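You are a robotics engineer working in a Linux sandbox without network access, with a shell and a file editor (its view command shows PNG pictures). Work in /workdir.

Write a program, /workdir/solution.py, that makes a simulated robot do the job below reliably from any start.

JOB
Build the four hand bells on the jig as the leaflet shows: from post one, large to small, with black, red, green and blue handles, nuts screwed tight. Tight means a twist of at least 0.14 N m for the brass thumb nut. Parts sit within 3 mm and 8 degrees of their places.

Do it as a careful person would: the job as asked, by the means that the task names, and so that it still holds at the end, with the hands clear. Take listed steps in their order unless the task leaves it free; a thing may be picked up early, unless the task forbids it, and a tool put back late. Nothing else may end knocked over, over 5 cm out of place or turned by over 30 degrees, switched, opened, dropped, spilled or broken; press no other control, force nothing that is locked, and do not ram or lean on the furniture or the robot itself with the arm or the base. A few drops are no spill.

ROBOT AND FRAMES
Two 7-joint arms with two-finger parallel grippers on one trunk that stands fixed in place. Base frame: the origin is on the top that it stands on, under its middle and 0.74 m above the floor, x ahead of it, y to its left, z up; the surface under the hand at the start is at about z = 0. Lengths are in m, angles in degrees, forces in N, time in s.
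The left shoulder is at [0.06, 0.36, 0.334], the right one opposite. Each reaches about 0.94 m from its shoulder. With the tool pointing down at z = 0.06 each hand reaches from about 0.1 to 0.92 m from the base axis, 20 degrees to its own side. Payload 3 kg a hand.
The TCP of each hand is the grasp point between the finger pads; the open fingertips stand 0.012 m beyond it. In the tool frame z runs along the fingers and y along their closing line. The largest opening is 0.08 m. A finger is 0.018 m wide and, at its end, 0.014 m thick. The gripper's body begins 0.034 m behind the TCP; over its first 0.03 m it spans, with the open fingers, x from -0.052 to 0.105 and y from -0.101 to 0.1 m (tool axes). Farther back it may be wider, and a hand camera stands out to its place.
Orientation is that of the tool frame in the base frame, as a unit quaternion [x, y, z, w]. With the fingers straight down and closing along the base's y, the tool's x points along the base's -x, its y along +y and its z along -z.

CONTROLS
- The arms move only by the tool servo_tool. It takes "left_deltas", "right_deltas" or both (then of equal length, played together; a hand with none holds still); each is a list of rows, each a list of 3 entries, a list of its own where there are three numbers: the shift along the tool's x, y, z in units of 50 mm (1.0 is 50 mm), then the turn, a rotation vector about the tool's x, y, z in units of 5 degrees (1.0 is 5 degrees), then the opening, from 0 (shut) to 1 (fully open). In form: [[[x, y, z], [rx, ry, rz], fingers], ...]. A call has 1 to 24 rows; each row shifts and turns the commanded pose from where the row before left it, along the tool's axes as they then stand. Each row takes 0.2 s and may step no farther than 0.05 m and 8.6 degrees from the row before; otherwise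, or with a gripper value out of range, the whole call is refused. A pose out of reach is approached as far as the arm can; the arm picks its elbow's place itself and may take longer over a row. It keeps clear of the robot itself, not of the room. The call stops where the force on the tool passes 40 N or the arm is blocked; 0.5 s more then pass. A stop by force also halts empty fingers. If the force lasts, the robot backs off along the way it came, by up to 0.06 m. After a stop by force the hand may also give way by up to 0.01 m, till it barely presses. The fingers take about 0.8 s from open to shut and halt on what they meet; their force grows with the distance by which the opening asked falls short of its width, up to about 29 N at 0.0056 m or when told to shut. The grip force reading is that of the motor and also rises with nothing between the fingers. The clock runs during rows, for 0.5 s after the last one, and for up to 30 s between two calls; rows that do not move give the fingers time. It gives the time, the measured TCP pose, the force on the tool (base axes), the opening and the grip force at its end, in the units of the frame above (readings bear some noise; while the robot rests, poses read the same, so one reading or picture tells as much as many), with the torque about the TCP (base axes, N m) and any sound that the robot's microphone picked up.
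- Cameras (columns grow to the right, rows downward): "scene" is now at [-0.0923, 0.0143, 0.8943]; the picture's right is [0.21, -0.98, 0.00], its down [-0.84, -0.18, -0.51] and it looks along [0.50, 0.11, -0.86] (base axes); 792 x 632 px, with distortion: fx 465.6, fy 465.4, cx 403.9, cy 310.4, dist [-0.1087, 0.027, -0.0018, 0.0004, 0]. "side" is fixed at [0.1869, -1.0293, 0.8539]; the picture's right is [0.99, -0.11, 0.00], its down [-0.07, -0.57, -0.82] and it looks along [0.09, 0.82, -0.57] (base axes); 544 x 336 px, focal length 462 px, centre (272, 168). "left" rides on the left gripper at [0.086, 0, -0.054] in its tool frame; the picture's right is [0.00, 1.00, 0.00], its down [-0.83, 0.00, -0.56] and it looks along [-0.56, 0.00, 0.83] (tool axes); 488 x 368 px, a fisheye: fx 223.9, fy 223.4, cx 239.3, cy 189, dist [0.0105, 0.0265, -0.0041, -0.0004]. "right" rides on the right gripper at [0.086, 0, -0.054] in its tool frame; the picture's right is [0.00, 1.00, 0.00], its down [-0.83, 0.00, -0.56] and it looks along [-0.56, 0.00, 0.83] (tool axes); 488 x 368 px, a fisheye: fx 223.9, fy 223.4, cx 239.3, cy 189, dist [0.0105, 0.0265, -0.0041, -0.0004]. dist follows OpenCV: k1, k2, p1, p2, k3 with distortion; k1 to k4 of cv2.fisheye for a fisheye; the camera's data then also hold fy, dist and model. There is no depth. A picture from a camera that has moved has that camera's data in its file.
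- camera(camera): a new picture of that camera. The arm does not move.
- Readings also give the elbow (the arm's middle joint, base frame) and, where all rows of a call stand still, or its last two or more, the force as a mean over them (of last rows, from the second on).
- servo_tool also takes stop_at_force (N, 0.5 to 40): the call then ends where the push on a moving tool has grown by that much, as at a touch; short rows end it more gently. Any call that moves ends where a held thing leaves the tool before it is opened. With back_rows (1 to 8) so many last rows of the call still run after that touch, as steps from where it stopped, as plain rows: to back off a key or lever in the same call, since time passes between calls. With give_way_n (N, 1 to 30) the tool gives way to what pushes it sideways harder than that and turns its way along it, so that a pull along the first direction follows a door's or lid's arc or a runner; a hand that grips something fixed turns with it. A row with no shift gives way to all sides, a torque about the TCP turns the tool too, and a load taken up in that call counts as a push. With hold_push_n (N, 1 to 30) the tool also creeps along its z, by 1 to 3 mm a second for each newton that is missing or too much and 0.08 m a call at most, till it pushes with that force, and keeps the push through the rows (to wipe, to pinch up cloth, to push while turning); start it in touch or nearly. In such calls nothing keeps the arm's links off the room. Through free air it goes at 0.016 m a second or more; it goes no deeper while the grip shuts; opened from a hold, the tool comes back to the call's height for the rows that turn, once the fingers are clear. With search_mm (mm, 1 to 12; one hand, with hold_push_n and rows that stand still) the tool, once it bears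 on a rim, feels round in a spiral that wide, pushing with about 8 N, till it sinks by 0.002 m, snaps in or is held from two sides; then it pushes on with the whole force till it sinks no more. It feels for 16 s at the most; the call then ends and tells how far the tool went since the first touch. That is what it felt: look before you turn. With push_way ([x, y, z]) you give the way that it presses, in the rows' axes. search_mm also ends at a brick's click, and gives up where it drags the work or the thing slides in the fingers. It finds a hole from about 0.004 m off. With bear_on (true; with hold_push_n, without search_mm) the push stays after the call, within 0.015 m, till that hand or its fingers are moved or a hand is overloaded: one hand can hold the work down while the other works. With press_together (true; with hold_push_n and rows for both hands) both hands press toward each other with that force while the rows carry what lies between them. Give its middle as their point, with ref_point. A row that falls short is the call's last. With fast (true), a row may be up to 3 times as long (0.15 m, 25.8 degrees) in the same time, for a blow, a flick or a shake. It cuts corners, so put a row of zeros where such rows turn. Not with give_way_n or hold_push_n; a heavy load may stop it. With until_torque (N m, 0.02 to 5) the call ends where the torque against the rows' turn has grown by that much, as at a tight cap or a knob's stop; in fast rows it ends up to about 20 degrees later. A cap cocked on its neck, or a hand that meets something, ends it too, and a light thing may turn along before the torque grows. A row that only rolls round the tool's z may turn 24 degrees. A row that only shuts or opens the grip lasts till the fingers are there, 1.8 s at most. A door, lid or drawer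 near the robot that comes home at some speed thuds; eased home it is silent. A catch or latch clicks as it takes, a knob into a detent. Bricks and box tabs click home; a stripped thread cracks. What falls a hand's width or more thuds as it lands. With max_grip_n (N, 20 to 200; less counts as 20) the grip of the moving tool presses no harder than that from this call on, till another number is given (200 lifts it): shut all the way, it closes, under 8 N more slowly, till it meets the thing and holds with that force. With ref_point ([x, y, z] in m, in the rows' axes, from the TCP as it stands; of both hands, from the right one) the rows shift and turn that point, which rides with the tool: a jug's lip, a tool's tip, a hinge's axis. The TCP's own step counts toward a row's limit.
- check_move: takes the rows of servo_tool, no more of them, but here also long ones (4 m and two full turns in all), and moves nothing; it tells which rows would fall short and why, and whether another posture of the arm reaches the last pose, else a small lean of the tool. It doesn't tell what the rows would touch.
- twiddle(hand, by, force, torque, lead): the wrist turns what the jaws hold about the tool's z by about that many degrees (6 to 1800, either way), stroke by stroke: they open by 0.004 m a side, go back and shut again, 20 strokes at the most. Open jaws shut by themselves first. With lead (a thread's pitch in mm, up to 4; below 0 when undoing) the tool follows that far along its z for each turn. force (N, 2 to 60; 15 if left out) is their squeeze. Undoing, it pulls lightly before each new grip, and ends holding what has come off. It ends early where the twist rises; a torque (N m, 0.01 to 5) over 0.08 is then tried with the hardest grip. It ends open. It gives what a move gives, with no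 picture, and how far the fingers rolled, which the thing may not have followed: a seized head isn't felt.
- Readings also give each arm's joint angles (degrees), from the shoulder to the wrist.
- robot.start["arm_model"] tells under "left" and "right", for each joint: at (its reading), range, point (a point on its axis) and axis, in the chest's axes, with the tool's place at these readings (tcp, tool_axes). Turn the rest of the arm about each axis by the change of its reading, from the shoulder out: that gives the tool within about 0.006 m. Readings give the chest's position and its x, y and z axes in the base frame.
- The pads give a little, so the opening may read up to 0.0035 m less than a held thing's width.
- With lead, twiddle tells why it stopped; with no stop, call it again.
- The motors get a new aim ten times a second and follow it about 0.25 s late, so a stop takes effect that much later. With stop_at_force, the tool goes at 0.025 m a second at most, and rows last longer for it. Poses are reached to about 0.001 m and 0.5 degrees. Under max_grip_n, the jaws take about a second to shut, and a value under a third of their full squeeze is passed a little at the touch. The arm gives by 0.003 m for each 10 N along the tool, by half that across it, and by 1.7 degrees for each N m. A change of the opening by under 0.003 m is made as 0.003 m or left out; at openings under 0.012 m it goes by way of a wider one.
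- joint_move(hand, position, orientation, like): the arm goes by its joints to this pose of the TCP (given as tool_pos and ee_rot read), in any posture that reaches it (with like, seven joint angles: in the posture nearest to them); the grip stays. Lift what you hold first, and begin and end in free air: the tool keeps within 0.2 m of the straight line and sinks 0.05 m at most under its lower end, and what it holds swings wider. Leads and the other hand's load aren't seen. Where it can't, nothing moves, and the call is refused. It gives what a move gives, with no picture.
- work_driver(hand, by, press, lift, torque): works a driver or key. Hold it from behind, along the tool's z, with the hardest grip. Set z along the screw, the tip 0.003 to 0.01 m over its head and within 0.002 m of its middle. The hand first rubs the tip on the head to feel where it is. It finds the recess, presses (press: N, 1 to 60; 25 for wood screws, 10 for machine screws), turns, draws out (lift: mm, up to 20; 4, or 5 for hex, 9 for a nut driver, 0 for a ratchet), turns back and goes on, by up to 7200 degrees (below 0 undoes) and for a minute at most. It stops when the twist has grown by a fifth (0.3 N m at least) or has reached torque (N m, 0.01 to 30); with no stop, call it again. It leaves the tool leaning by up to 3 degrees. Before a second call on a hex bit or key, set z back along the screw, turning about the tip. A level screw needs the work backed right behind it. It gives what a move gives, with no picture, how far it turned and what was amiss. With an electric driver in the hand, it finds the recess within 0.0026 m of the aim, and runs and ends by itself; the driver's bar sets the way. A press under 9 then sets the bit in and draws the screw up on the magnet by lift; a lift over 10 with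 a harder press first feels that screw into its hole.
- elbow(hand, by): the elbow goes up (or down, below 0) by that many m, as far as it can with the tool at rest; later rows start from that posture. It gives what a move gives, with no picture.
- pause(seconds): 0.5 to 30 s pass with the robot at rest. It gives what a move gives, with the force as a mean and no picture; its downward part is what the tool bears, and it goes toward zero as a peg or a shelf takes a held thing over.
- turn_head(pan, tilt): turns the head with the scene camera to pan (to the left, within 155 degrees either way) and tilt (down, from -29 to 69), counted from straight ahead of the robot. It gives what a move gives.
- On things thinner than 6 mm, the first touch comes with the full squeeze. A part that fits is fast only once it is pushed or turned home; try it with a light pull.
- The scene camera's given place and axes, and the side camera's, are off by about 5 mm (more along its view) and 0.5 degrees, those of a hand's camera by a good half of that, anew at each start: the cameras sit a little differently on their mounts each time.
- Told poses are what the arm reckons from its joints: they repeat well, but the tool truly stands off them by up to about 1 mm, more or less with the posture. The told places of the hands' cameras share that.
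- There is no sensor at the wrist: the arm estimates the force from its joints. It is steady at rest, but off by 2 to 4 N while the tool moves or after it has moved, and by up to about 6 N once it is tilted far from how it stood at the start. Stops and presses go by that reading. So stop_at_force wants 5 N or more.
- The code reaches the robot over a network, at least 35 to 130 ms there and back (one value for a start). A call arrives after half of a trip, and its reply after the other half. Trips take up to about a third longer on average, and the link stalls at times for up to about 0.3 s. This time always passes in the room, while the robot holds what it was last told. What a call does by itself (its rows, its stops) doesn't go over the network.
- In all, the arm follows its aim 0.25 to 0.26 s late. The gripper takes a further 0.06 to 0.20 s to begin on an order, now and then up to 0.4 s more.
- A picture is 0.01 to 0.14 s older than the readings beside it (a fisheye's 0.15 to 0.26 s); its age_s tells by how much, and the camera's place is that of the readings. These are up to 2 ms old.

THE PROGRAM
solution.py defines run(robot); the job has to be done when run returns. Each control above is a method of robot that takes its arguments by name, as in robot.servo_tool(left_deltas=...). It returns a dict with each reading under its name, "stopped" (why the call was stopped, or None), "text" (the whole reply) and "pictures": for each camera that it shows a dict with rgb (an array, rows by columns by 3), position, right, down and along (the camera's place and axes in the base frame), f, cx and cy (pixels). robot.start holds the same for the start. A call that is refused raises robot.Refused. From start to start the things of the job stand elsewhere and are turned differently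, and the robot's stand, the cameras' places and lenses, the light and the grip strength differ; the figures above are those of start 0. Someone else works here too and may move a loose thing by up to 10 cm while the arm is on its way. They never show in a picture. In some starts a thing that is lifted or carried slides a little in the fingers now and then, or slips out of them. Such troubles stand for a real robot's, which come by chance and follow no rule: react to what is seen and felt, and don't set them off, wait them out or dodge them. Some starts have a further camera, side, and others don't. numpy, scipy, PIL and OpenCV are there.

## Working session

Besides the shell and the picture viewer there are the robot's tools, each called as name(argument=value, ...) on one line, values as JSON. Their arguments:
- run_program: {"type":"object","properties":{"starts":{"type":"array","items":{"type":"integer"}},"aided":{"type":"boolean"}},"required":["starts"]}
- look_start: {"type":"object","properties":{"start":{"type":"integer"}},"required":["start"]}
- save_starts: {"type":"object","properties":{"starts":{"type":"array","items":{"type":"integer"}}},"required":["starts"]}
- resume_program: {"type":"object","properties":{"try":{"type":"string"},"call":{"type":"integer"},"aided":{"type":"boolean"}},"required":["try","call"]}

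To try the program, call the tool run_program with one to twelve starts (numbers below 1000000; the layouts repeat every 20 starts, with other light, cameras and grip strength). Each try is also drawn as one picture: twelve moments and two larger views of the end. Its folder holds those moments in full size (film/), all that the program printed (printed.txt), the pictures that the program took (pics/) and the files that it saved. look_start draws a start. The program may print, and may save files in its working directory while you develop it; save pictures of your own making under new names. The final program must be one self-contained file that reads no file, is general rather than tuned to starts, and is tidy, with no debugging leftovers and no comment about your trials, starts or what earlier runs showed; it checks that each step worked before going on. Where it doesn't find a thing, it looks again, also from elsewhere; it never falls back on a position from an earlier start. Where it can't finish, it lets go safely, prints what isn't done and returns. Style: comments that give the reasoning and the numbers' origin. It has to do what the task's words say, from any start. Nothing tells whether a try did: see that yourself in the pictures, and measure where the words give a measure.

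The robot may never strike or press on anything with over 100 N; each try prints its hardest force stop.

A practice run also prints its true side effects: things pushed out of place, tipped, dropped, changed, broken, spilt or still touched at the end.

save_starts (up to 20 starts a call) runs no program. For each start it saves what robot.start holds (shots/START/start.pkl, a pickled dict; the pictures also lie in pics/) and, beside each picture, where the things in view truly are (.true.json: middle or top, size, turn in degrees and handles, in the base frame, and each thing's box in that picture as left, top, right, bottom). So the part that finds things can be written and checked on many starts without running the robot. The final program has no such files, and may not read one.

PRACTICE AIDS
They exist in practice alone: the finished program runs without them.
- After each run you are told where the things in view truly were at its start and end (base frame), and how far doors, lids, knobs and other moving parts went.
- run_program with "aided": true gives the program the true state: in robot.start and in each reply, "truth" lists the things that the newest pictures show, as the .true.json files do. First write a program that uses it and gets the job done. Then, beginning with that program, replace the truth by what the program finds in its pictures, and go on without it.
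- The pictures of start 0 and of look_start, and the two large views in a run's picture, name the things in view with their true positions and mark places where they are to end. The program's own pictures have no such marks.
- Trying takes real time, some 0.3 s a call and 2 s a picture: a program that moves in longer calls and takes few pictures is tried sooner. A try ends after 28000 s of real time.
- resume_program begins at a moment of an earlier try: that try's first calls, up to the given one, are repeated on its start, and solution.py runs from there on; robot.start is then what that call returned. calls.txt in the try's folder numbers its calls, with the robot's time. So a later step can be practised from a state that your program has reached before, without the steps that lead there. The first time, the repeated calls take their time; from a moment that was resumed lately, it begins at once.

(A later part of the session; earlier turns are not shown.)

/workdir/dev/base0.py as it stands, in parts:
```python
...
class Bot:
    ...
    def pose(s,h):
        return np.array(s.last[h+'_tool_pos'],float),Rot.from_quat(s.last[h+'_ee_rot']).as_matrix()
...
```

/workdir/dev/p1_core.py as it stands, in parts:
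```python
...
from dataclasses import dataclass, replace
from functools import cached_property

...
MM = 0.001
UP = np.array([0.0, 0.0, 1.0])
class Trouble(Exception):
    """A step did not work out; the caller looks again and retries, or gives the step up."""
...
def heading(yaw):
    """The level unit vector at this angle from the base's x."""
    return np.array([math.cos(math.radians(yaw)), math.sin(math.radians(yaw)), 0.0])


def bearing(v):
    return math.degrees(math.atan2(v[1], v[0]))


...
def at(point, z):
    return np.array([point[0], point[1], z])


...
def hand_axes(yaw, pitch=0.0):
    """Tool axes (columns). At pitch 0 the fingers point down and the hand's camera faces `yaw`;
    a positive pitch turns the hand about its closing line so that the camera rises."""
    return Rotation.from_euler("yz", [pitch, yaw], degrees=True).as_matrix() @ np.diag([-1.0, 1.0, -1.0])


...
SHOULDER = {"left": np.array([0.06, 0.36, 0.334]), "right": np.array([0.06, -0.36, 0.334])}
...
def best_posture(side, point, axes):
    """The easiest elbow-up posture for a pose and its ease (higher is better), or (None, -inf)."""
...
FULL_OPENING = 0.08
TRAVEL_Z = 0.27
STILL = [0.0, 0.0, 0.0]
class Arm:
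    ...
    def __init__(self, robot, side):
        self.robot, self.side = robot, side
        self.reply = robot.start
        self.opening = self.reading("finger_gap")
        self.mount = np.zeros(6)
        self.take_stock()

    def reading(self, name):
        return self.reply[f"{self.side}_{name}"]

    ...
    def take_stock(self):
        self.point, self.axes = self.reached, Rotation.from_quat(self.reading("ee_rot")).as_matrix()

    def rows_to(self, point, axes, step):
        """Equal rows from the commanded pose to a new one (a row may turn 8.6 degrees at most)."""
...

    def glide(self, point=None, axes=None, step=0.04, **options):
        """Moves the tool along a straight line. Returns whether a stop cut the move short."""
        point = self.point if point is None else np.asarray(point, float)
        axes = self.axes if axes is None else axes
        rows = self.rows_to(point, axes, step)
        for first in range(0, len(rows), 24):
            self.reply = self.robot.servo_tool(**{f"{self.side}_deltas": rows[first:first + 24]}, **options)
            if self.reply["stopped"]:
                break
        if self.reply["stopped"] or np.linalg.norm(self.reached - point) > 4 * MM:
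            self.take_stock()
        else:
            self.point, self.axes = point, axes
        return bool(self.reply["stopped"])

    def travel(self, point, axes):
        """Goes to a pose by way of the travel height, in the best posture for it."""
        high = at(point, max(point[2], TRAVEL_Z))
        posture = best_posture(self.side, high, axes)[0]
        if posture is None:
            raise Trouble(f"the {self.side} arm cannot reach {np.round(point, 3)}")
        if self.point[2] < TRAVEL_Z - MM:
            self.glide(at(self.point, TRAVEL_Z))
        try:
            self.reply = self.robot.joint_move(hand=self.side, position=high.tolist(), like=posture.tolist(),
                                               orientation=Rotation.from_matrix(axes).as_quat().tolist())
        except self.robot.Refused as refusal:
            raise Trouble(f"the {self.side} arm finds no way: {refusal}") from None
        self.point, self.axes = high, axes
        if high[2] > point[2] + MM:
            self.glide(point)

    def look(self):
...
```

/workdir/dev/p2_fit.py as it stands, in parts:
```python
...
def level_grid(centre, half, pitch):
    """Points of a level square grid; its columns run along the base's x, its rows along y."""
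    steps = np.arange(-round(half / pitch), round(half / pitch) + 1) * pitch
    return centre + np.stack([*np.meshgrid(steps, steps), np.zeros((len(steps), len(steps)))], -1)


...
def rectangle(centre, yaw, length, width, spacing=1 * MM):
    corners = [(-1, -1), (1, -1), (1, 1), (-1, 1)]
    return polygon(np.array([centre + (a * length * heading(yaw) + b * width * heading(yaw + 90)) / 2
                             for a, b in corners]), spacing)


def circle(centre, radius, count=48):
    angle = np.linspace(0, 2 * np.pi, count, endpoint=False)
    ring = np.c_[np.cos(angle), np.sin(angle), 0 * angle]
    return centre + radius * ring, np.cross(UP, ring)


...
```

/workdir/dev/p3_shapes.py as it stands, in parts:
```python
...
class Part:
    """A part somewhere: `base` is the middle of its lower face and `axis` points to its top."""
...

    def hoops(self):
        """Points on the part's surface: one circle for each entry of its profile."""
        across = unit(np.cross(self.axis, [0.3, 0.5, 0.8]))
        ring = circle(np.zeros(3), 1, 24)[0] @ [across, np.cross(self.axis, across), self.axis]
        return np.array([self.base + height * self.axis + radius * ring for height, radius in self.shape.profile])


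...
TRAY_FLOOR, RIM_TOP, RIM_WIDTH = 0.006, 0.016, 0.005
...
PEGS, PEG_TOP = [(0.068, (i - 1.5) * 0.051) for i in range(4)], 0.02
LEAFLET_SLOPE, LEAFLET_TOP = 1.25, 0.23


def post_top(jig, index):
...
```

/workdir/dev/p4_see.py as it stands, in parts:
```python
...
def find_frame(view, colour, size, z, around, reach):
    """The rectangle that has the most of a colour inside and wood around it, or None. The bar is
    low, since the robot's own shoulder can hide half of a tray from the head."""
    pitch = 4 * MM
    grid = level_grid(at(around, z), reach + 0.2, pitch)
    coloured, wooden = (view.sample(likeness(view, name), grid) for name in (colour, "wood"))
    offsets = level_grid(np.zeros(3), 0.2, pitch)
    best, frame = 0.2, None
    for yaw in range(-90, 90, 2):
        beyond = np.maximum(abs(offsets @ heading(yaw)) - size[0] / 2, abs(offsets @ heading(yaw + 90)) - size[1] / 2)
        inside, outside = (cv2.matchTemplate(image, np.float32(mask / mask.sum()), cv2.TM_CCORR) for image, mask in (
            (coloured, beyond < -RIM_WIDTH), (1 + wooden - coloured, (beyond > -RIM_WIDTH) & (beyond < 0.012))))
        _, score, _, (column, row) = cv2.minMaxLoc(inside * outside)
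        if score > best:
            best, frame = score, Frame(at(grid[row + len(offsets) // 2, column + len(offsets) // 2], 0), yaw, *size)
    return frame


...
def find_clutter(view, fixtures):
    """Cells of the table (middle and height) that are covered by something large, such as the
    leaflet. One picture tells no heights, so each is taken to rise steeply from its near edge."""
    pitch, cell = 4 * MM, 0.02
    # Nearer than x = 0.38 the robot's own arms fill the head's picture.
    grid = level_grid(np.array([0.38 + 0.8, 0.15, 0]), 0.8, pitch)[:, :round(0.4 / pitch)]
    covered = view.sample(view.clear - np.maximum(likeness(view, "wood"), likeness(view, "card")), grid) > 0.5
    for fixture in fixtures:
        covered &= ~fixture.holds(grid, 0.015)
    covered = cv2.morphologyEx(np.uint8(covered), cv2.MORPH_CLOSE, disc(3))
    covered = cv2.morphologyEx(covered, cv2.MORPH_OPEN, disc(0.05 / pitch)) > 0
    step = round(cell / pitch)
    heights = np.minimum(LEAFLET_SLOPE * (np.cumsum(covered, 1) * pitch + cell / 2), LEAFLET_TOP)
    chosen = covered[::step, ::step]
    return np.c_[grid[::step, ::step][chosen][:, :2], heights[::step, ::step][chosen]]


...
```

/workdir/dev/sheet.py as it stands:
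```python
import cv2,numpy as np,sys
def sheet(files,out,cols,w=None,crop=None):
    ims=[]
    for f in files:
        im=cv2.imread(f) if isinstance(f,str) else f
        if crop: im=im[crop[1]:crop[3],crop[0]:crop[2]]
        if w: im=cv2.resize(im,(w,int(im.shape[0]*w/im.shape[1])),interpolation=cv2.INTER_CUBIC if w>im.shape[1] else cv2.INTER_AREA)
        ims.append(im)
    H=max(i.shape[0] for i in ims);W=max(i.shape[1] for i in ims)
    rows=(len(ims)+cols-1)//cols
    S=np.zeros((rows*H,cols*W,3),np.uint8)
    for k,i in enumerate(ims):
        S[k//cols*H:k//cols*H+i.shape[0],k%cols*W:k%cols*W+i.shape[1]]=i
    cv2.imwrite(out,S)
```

View /workdir/dev/a.png

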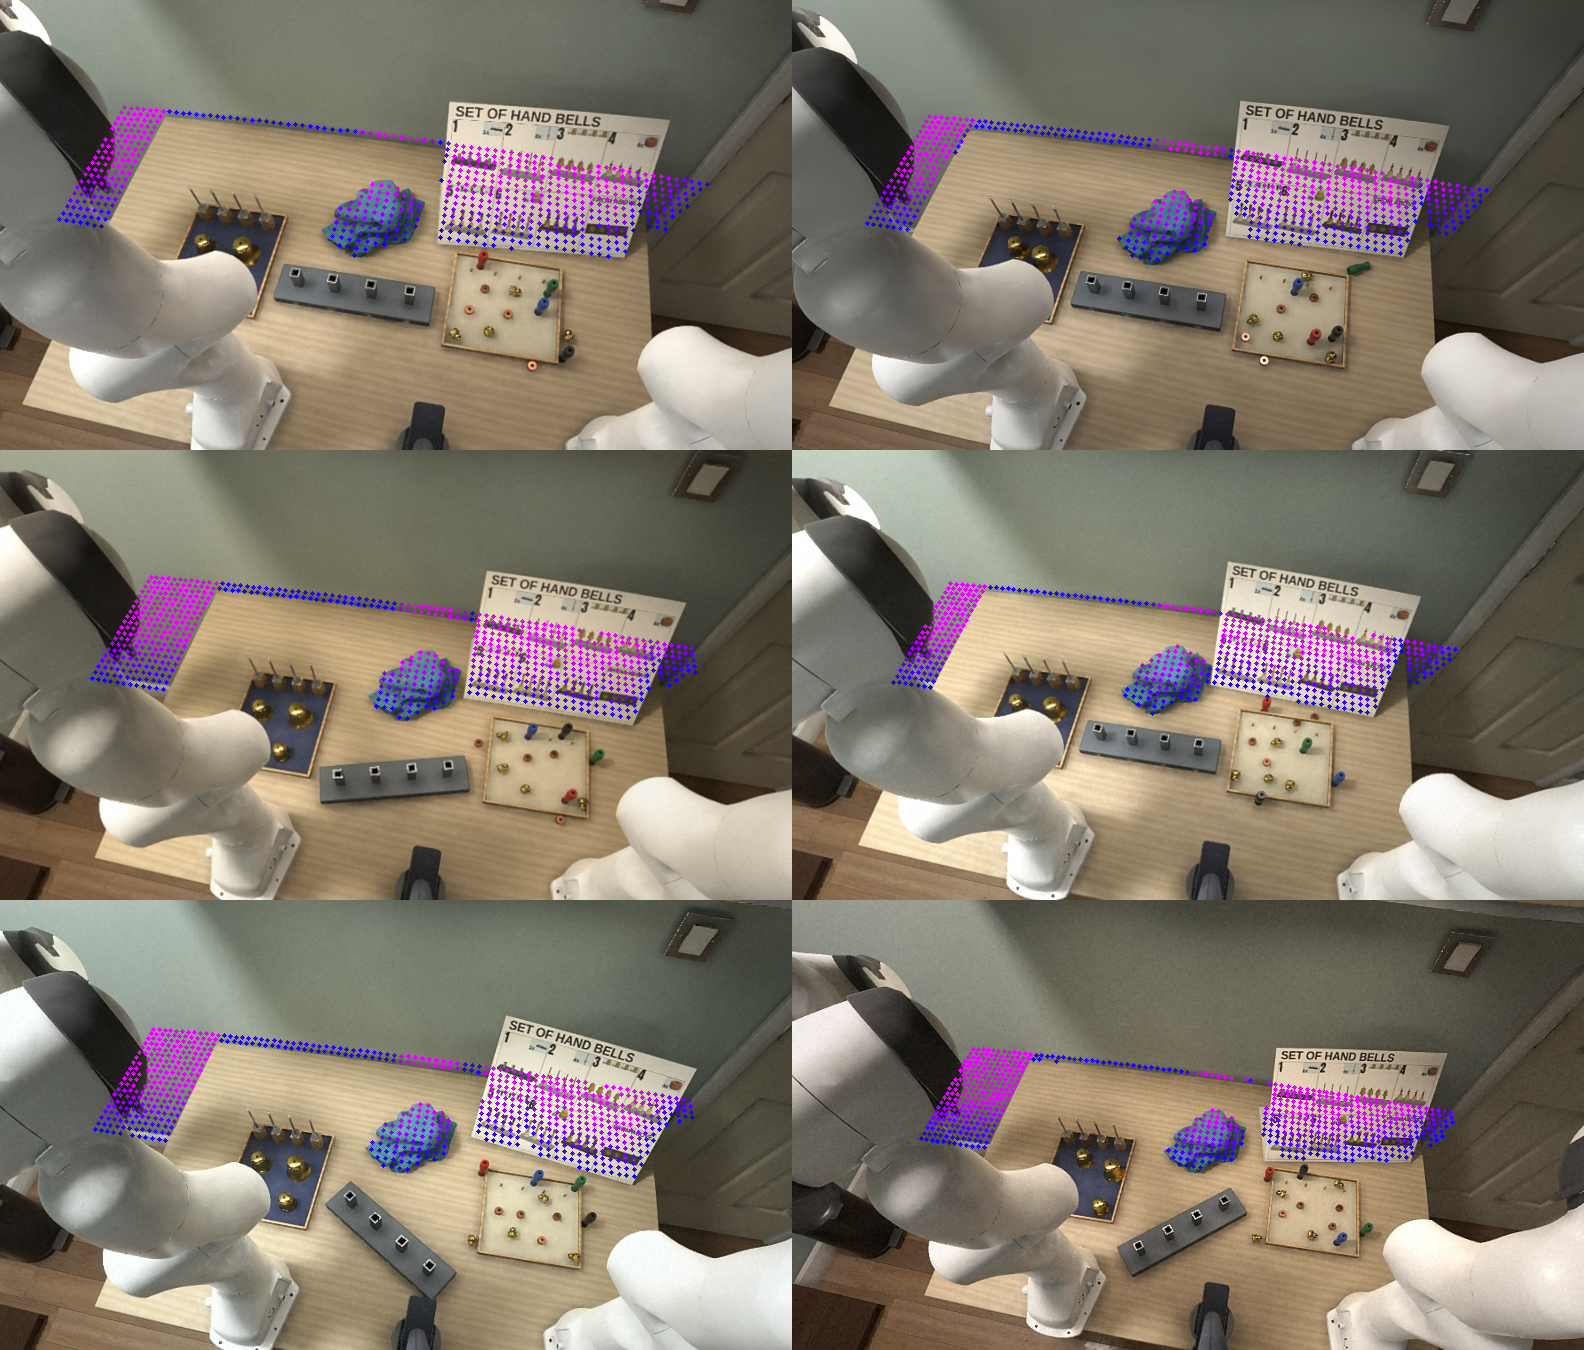

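```bash
cd /workdir/dev; python - <<'E'
s=open('p4_see.py').read()
s=s.replace('''    offsets = level_grid(np.zeros(3), 0.2, pitch)
''','''    coloured *= grid[..., 0] > STAND_FRONT
    offsets = level_grid(np.zeros(3), 0.2, pitch)
''')
s=s.replace("(np.cumsum(covered, 1) * pitch + cell / 2)","(np.cumsum(covered, 1) * pitch + cell)")
open('p4_see.py','w').write(s)
s=open('p3_shapes.py').read()
s=s.replace("LEAFLET_SLOPE, LEAFLET_TOP = 1.25, 0.23\n","LEAFLET_SLOPE, LEAFLET_TOP = 1.25, 0.23\nSTAND_FRONT = 0.1  # how far ahead the foot of the head's pole reaches\n")
s=s.replace('''    def hoops(self):''','''    def seen_from(self, point, axes):
        """The same part in the axes of a tool at this pose."""
        return Part(self.shape, axes.T @ (self.base - point), axes.T @ self.axis)

    def carried(self, point, axes):
        """Undoes seen_from."""
        return Part(self.shape, point + axes @ self.base, axes @ self.axis)

    def hoops(self):''')
open('p3_shapes.py','w').write(s)

s=open('p1_core.py').read()
a=s.index('    def glide'); b=s.index('    def travel')
s=s[:a]+'''    def play(self, rows, **options):
        self.reply = self.robot.servo_tool(**{f"{self.side}_deltas": rows}, **options)
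        return self.reply["stopped"]

    def glide(self, point=None, axes=None, step=0.04, **options):
        """Moves the tool along a straight line. Returns whether a stop cut the move short."""
        point = self.point if point is None else np.asarray(point, float)
        axes = self.axes if axes is None else axes
        rows = self.rows_to(point, axes, step)
        stopped = any(self.play(rows[first:first + 24], **options) for first in range(0, len(rows), 24))
        if stopped:
            # The commanded pose stays on the line, about where the tool has come to.
            way = point - self.point
            point = self.point + way * ((self.reached - self.point) @ way) / (way @ way + 1e-12)
        self.take_stock()
        if np.linalg.norm(self.point - point) < 4 * MM and np.abs(self.axes - axes).max() < 0.03:
            self.point, self.axes = point, axes
        elif not stopped:
            raise Trouble(f"the {self.side} arm fell short of {np.round(point, 3)}")
        return stopped

    def move(self, point=None, axes=None):
        """A move that should meet nothing."""
        if self.glide(point, axes):
            raise Trouble(f"the {self.side} arm was stopped: {self.reply['stopped']}")

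    def centre_on(self, point):
        """Goes to a point, then takes out what friction has left of the sideways error."""
        self.move(point)
        miss = at(point - self.reached, 0)
        if np.linalg.norm(miss) > 0.4 * MM:
            self.move(self.point + miss)

    def lower_to(self, z, force=8):
        """Goes down gently. Returns whether the hand got there before it met something."""
        return not self.glide(at(self.point, z), step=5 * MM, stop_at_force=force)

    def set_fingers(self, opening):
        self.opening = opening
        self.play([[STILL, STILL, min(1.0, opening / FULL_OPENING)]])
        return self.reading("finger_gap")

'''+s[b:]
s=s.replace("            self.glide(at(self.point, TRAVEL_Z))","            self.move(at(self.point, TRAVEL_Z))")
s=s.replace('''        self.point, self.axes = high, axes
        if high[2] > point[2] + MM:
            self.glide(point)
''','''        if self.reply["stopped"]:
            self.take_stock()
            raise Trouble(f"the {self.side} arm was stopped: {self.reply['stopped']}")
        self.point, self.axes = high, axes
        if high[2] > point[2] + MM:
            self.move(point)
''')
s=s.replace('''        self.mount = np.zeros(6)
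        self.take_stock()
''','''        self.mount = np.zeros(6)
        self.parked = False
        self.take_stock()
''')
open('p1_core.py','w').write(s)
E
cat > p5_plan.py <<'E'
# ------------------------------------------------------------------------ keeping the hand clear

def block(centre, top, radius=0.0, yaw=0.0, length=0.0, width=0.0):
    """An obstacle: all that lies under `top` and within `radius` of a level rectangle."""
    return [*centre[:2], *heading(yaw)[:2], length / 2, width / 2, radius, top]


def part_blocks(part):
    blocks = []
    for (low, low_radius), (high, high_radius) in zip(part.shape.profile, part.shape.profile[1:]):
        middle, radius = part.base + part.axis * (low + high) / 2, max(low_radius, high_radius)
        if part.upright:
            blocks.append(block(middle, part.base[2] + high, radius))
        else:
            blocks.append(block(middle, middle[2] + radius, 0, bearing(part.axis), high - low, 2 * radius))
    return blocks


def rim_blocks(tray):
    length, width = tray.length - RIM_WIDTH, tray.width - RIM_WIDTH
    return [block(tray.point(side * along / 2, side * across / 2, 0), RIM_TOP, RIM_WIDTH / 2, tray.yaw, length - along, width - across)
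            for side in (-1, 1) for along, across in ((length, 0), (0, width))]


# The robot itself: the head's pole with its foot, and the first links of the arms.
ROBOT_BLOCKS = [block([0, 0], 1.0, 0.06), block([0.04, 0], 0.06, 0.03, 0, 0.06),
                *(block(shoulder, 0.45, 0.105) for shoulder in SHOULDER.values())]


def clearance(points, blocks):
    """The least distance from points to blocks, or 5 cm if it is more; negative inside one."""
    x, y, cos, sin, half_length, half_width, radius, top = blocks.T
    middle = points.mean(0)
    reach = np.linalg.norm(points - middle, axis=1).max() + 0.05
    near = (np.hypot(x - middle[0], y - middle[1]) < reach + half_length + half_width + radius) & (top > points[:, 2].min() - 0.05)
    x, y, cos, sin, half_length, half_width, radius, top = blocks[near].T
    dx, dy = points[:, :1] - x, points[:, 1:2] - y
    beside = np.hypot(np.maximum(abs(dx * cos + dy * sin) - half_length, 0), np.maximum(abs(dy * cos - dx * sin) - half_width, 0))
    return np.maximum(beside - radius, points[:, 2:] - top).min(initial=0.05)


def box_points(xs, ys, zs, spacing):
    """Points on the faces of a box; its bounds and their spacing are in mm."""
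    steps = [np.linspace(low, high, 1 + math.ceil(abs(high - low) / spacing)) for low, high in (xs, ys, zs)]
    grid = np.stack(np.meshgrid(*steps, indexing="ij"), -1) * MM
    inside = np.zeros(grid.shape[:3], bool)
    inside[1:-1, 1:-1, 1:-1] = True
    return grid[~inside]


FINGERTIP, FINGER_HALF_WIDTH = 0.012, 0.009
# The hand behind its fingers, in tool axes, as measured in pictures: the palm, the box on its
# back, the camera with its bracket, and the arm's last link.
HAND_BODY = np.vstack([box_points((-20, 20), (-103, 103), (-60, -34), 10), box_points((-30, 30), (-103, 103), (-100, -60), 20),
                       box_points((-52, -26), (-16, 16), (-80, -38), 10), box_points((20, 70), (-16, 16), (-80, -57), 10),
                       box_points((80, 92), (-16, 16), (-80, -45), 10), box_points((92, 105), (-16, 16), (-80, -60), 10),
                       *(circle(-z * UP, radius, 24)[0] for z, radius in ((0.1, 0.045), (0.125, 0.088), (0.2, 0.088)))])


@cache
def finger_points(width, opening):
    """The room that the fingers need to close from an opening to a width. They thicken upward."""
    one = np.vstack([box_points((-9, 9), (width / MM / 2, opening / MM / 2 + thickness), zs, 3.5)
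                     for zs, thickness in (((-5, 12), 14), ((-13, -5), 20), ((-34, -13), 26))])
    return np.vstack([one, one * [1, -1, 1]])


def finger_drop(pitch):
    """How far the fingers' lowest corner hangs under the TCP."""
    return FINGERTIP * math.cos(math.radians(pitch)) + FINGER_HALF_WIDTH * abs(math.sin(math.radians(pitch)))


def reach_merit(side, point, axes):
    """How easily an arm reaches a pose and the one above it at the travel height; -inf if not."""
    return min(25, *(best_posture(side, at(point, z), axes)[1] for z in (point[2], max(point[2], TRAVEL_Z))))


def room_merit(point, axes, width, opening, blocks):
    """How much room the hand has at a pose; -inf if it has none. The fingers' places are known to
    a millimetre or two, the rest of the hand and what it passes only to several."""
    fingers = clearance(point + finger_points(width, opening) @ axes.T, blocks)
    if fingers <= 0:
        return -math.inf
    body = point + HAND_BODY @ axes.T
    rest = min(clearance(body, blocks), body[:, 2].min() - TRAY_FLOOR)
    return 40 * min(fingers / (5 * MM), 1) + 40 * min(rest / (20 * MM), 1) if rest > 4 * MM else -math.inf


@dataclass
class Grip:
    """A way of holding a part: the TCP's pose, the part's width there and the opening to come in with."""
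    side: str
    point: np.ndarray
    yaw: float
    pitch: float
    width: float
    opening: float
    merit: float = 0.0

    @property
    def axes(self):
        return hand_axes(self.yaw, self.pitch)


def best_of(options, blocks, wanted=lambda grip: True):
    """The grip with the most merit, to which reach and room are added; None if none will do."""
    reachable = [replace(grip, merit=grip.merit + reach_merit(grip.side, grip.point, grip.axes)) for grip in options]
    best = None
    for grip in sorted(reachable, key=lambda grip: -grip.merit):
        bar = best.merit if best else -math.inf
        if grip.merit + 80 <= bar or grip.merit == -math.inf:
            break
        grip.merit += room_merit(grip.point, grip.axes, grip.width, grip.opening, blocks)
        if grip.merit > bar and wanted(grip):
            best = grip
    return best
E
sed -i 's/from functools import cached_property/from functools import cache, cached_property/' p1_core.py
cat > t3.py <<'E'
from lib import *
import time
t=time.time()
for i in range(200): best_posture('left',np.array([0.4,0.3,0.1]),hand_axes(i,10))
print((time.time()-t)/200,len(HAND_BODY),len(finger_points(0.02,0.03)))
B=np.array([block([0.4+0.01*(i%20),0.3+0.02*(i//20)],0.05,0.01) for i in range(100)])
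t=time.time()
for i in range(200): room_merit(np.array([0.4,0.3,0.1]),hand_axes(i,10),0.02,0.03,B)
print((time.time()-t)/200)
E
python t3.py
```

```text
0.00037522196769714357 816 1332
0.0014607763290405272
```

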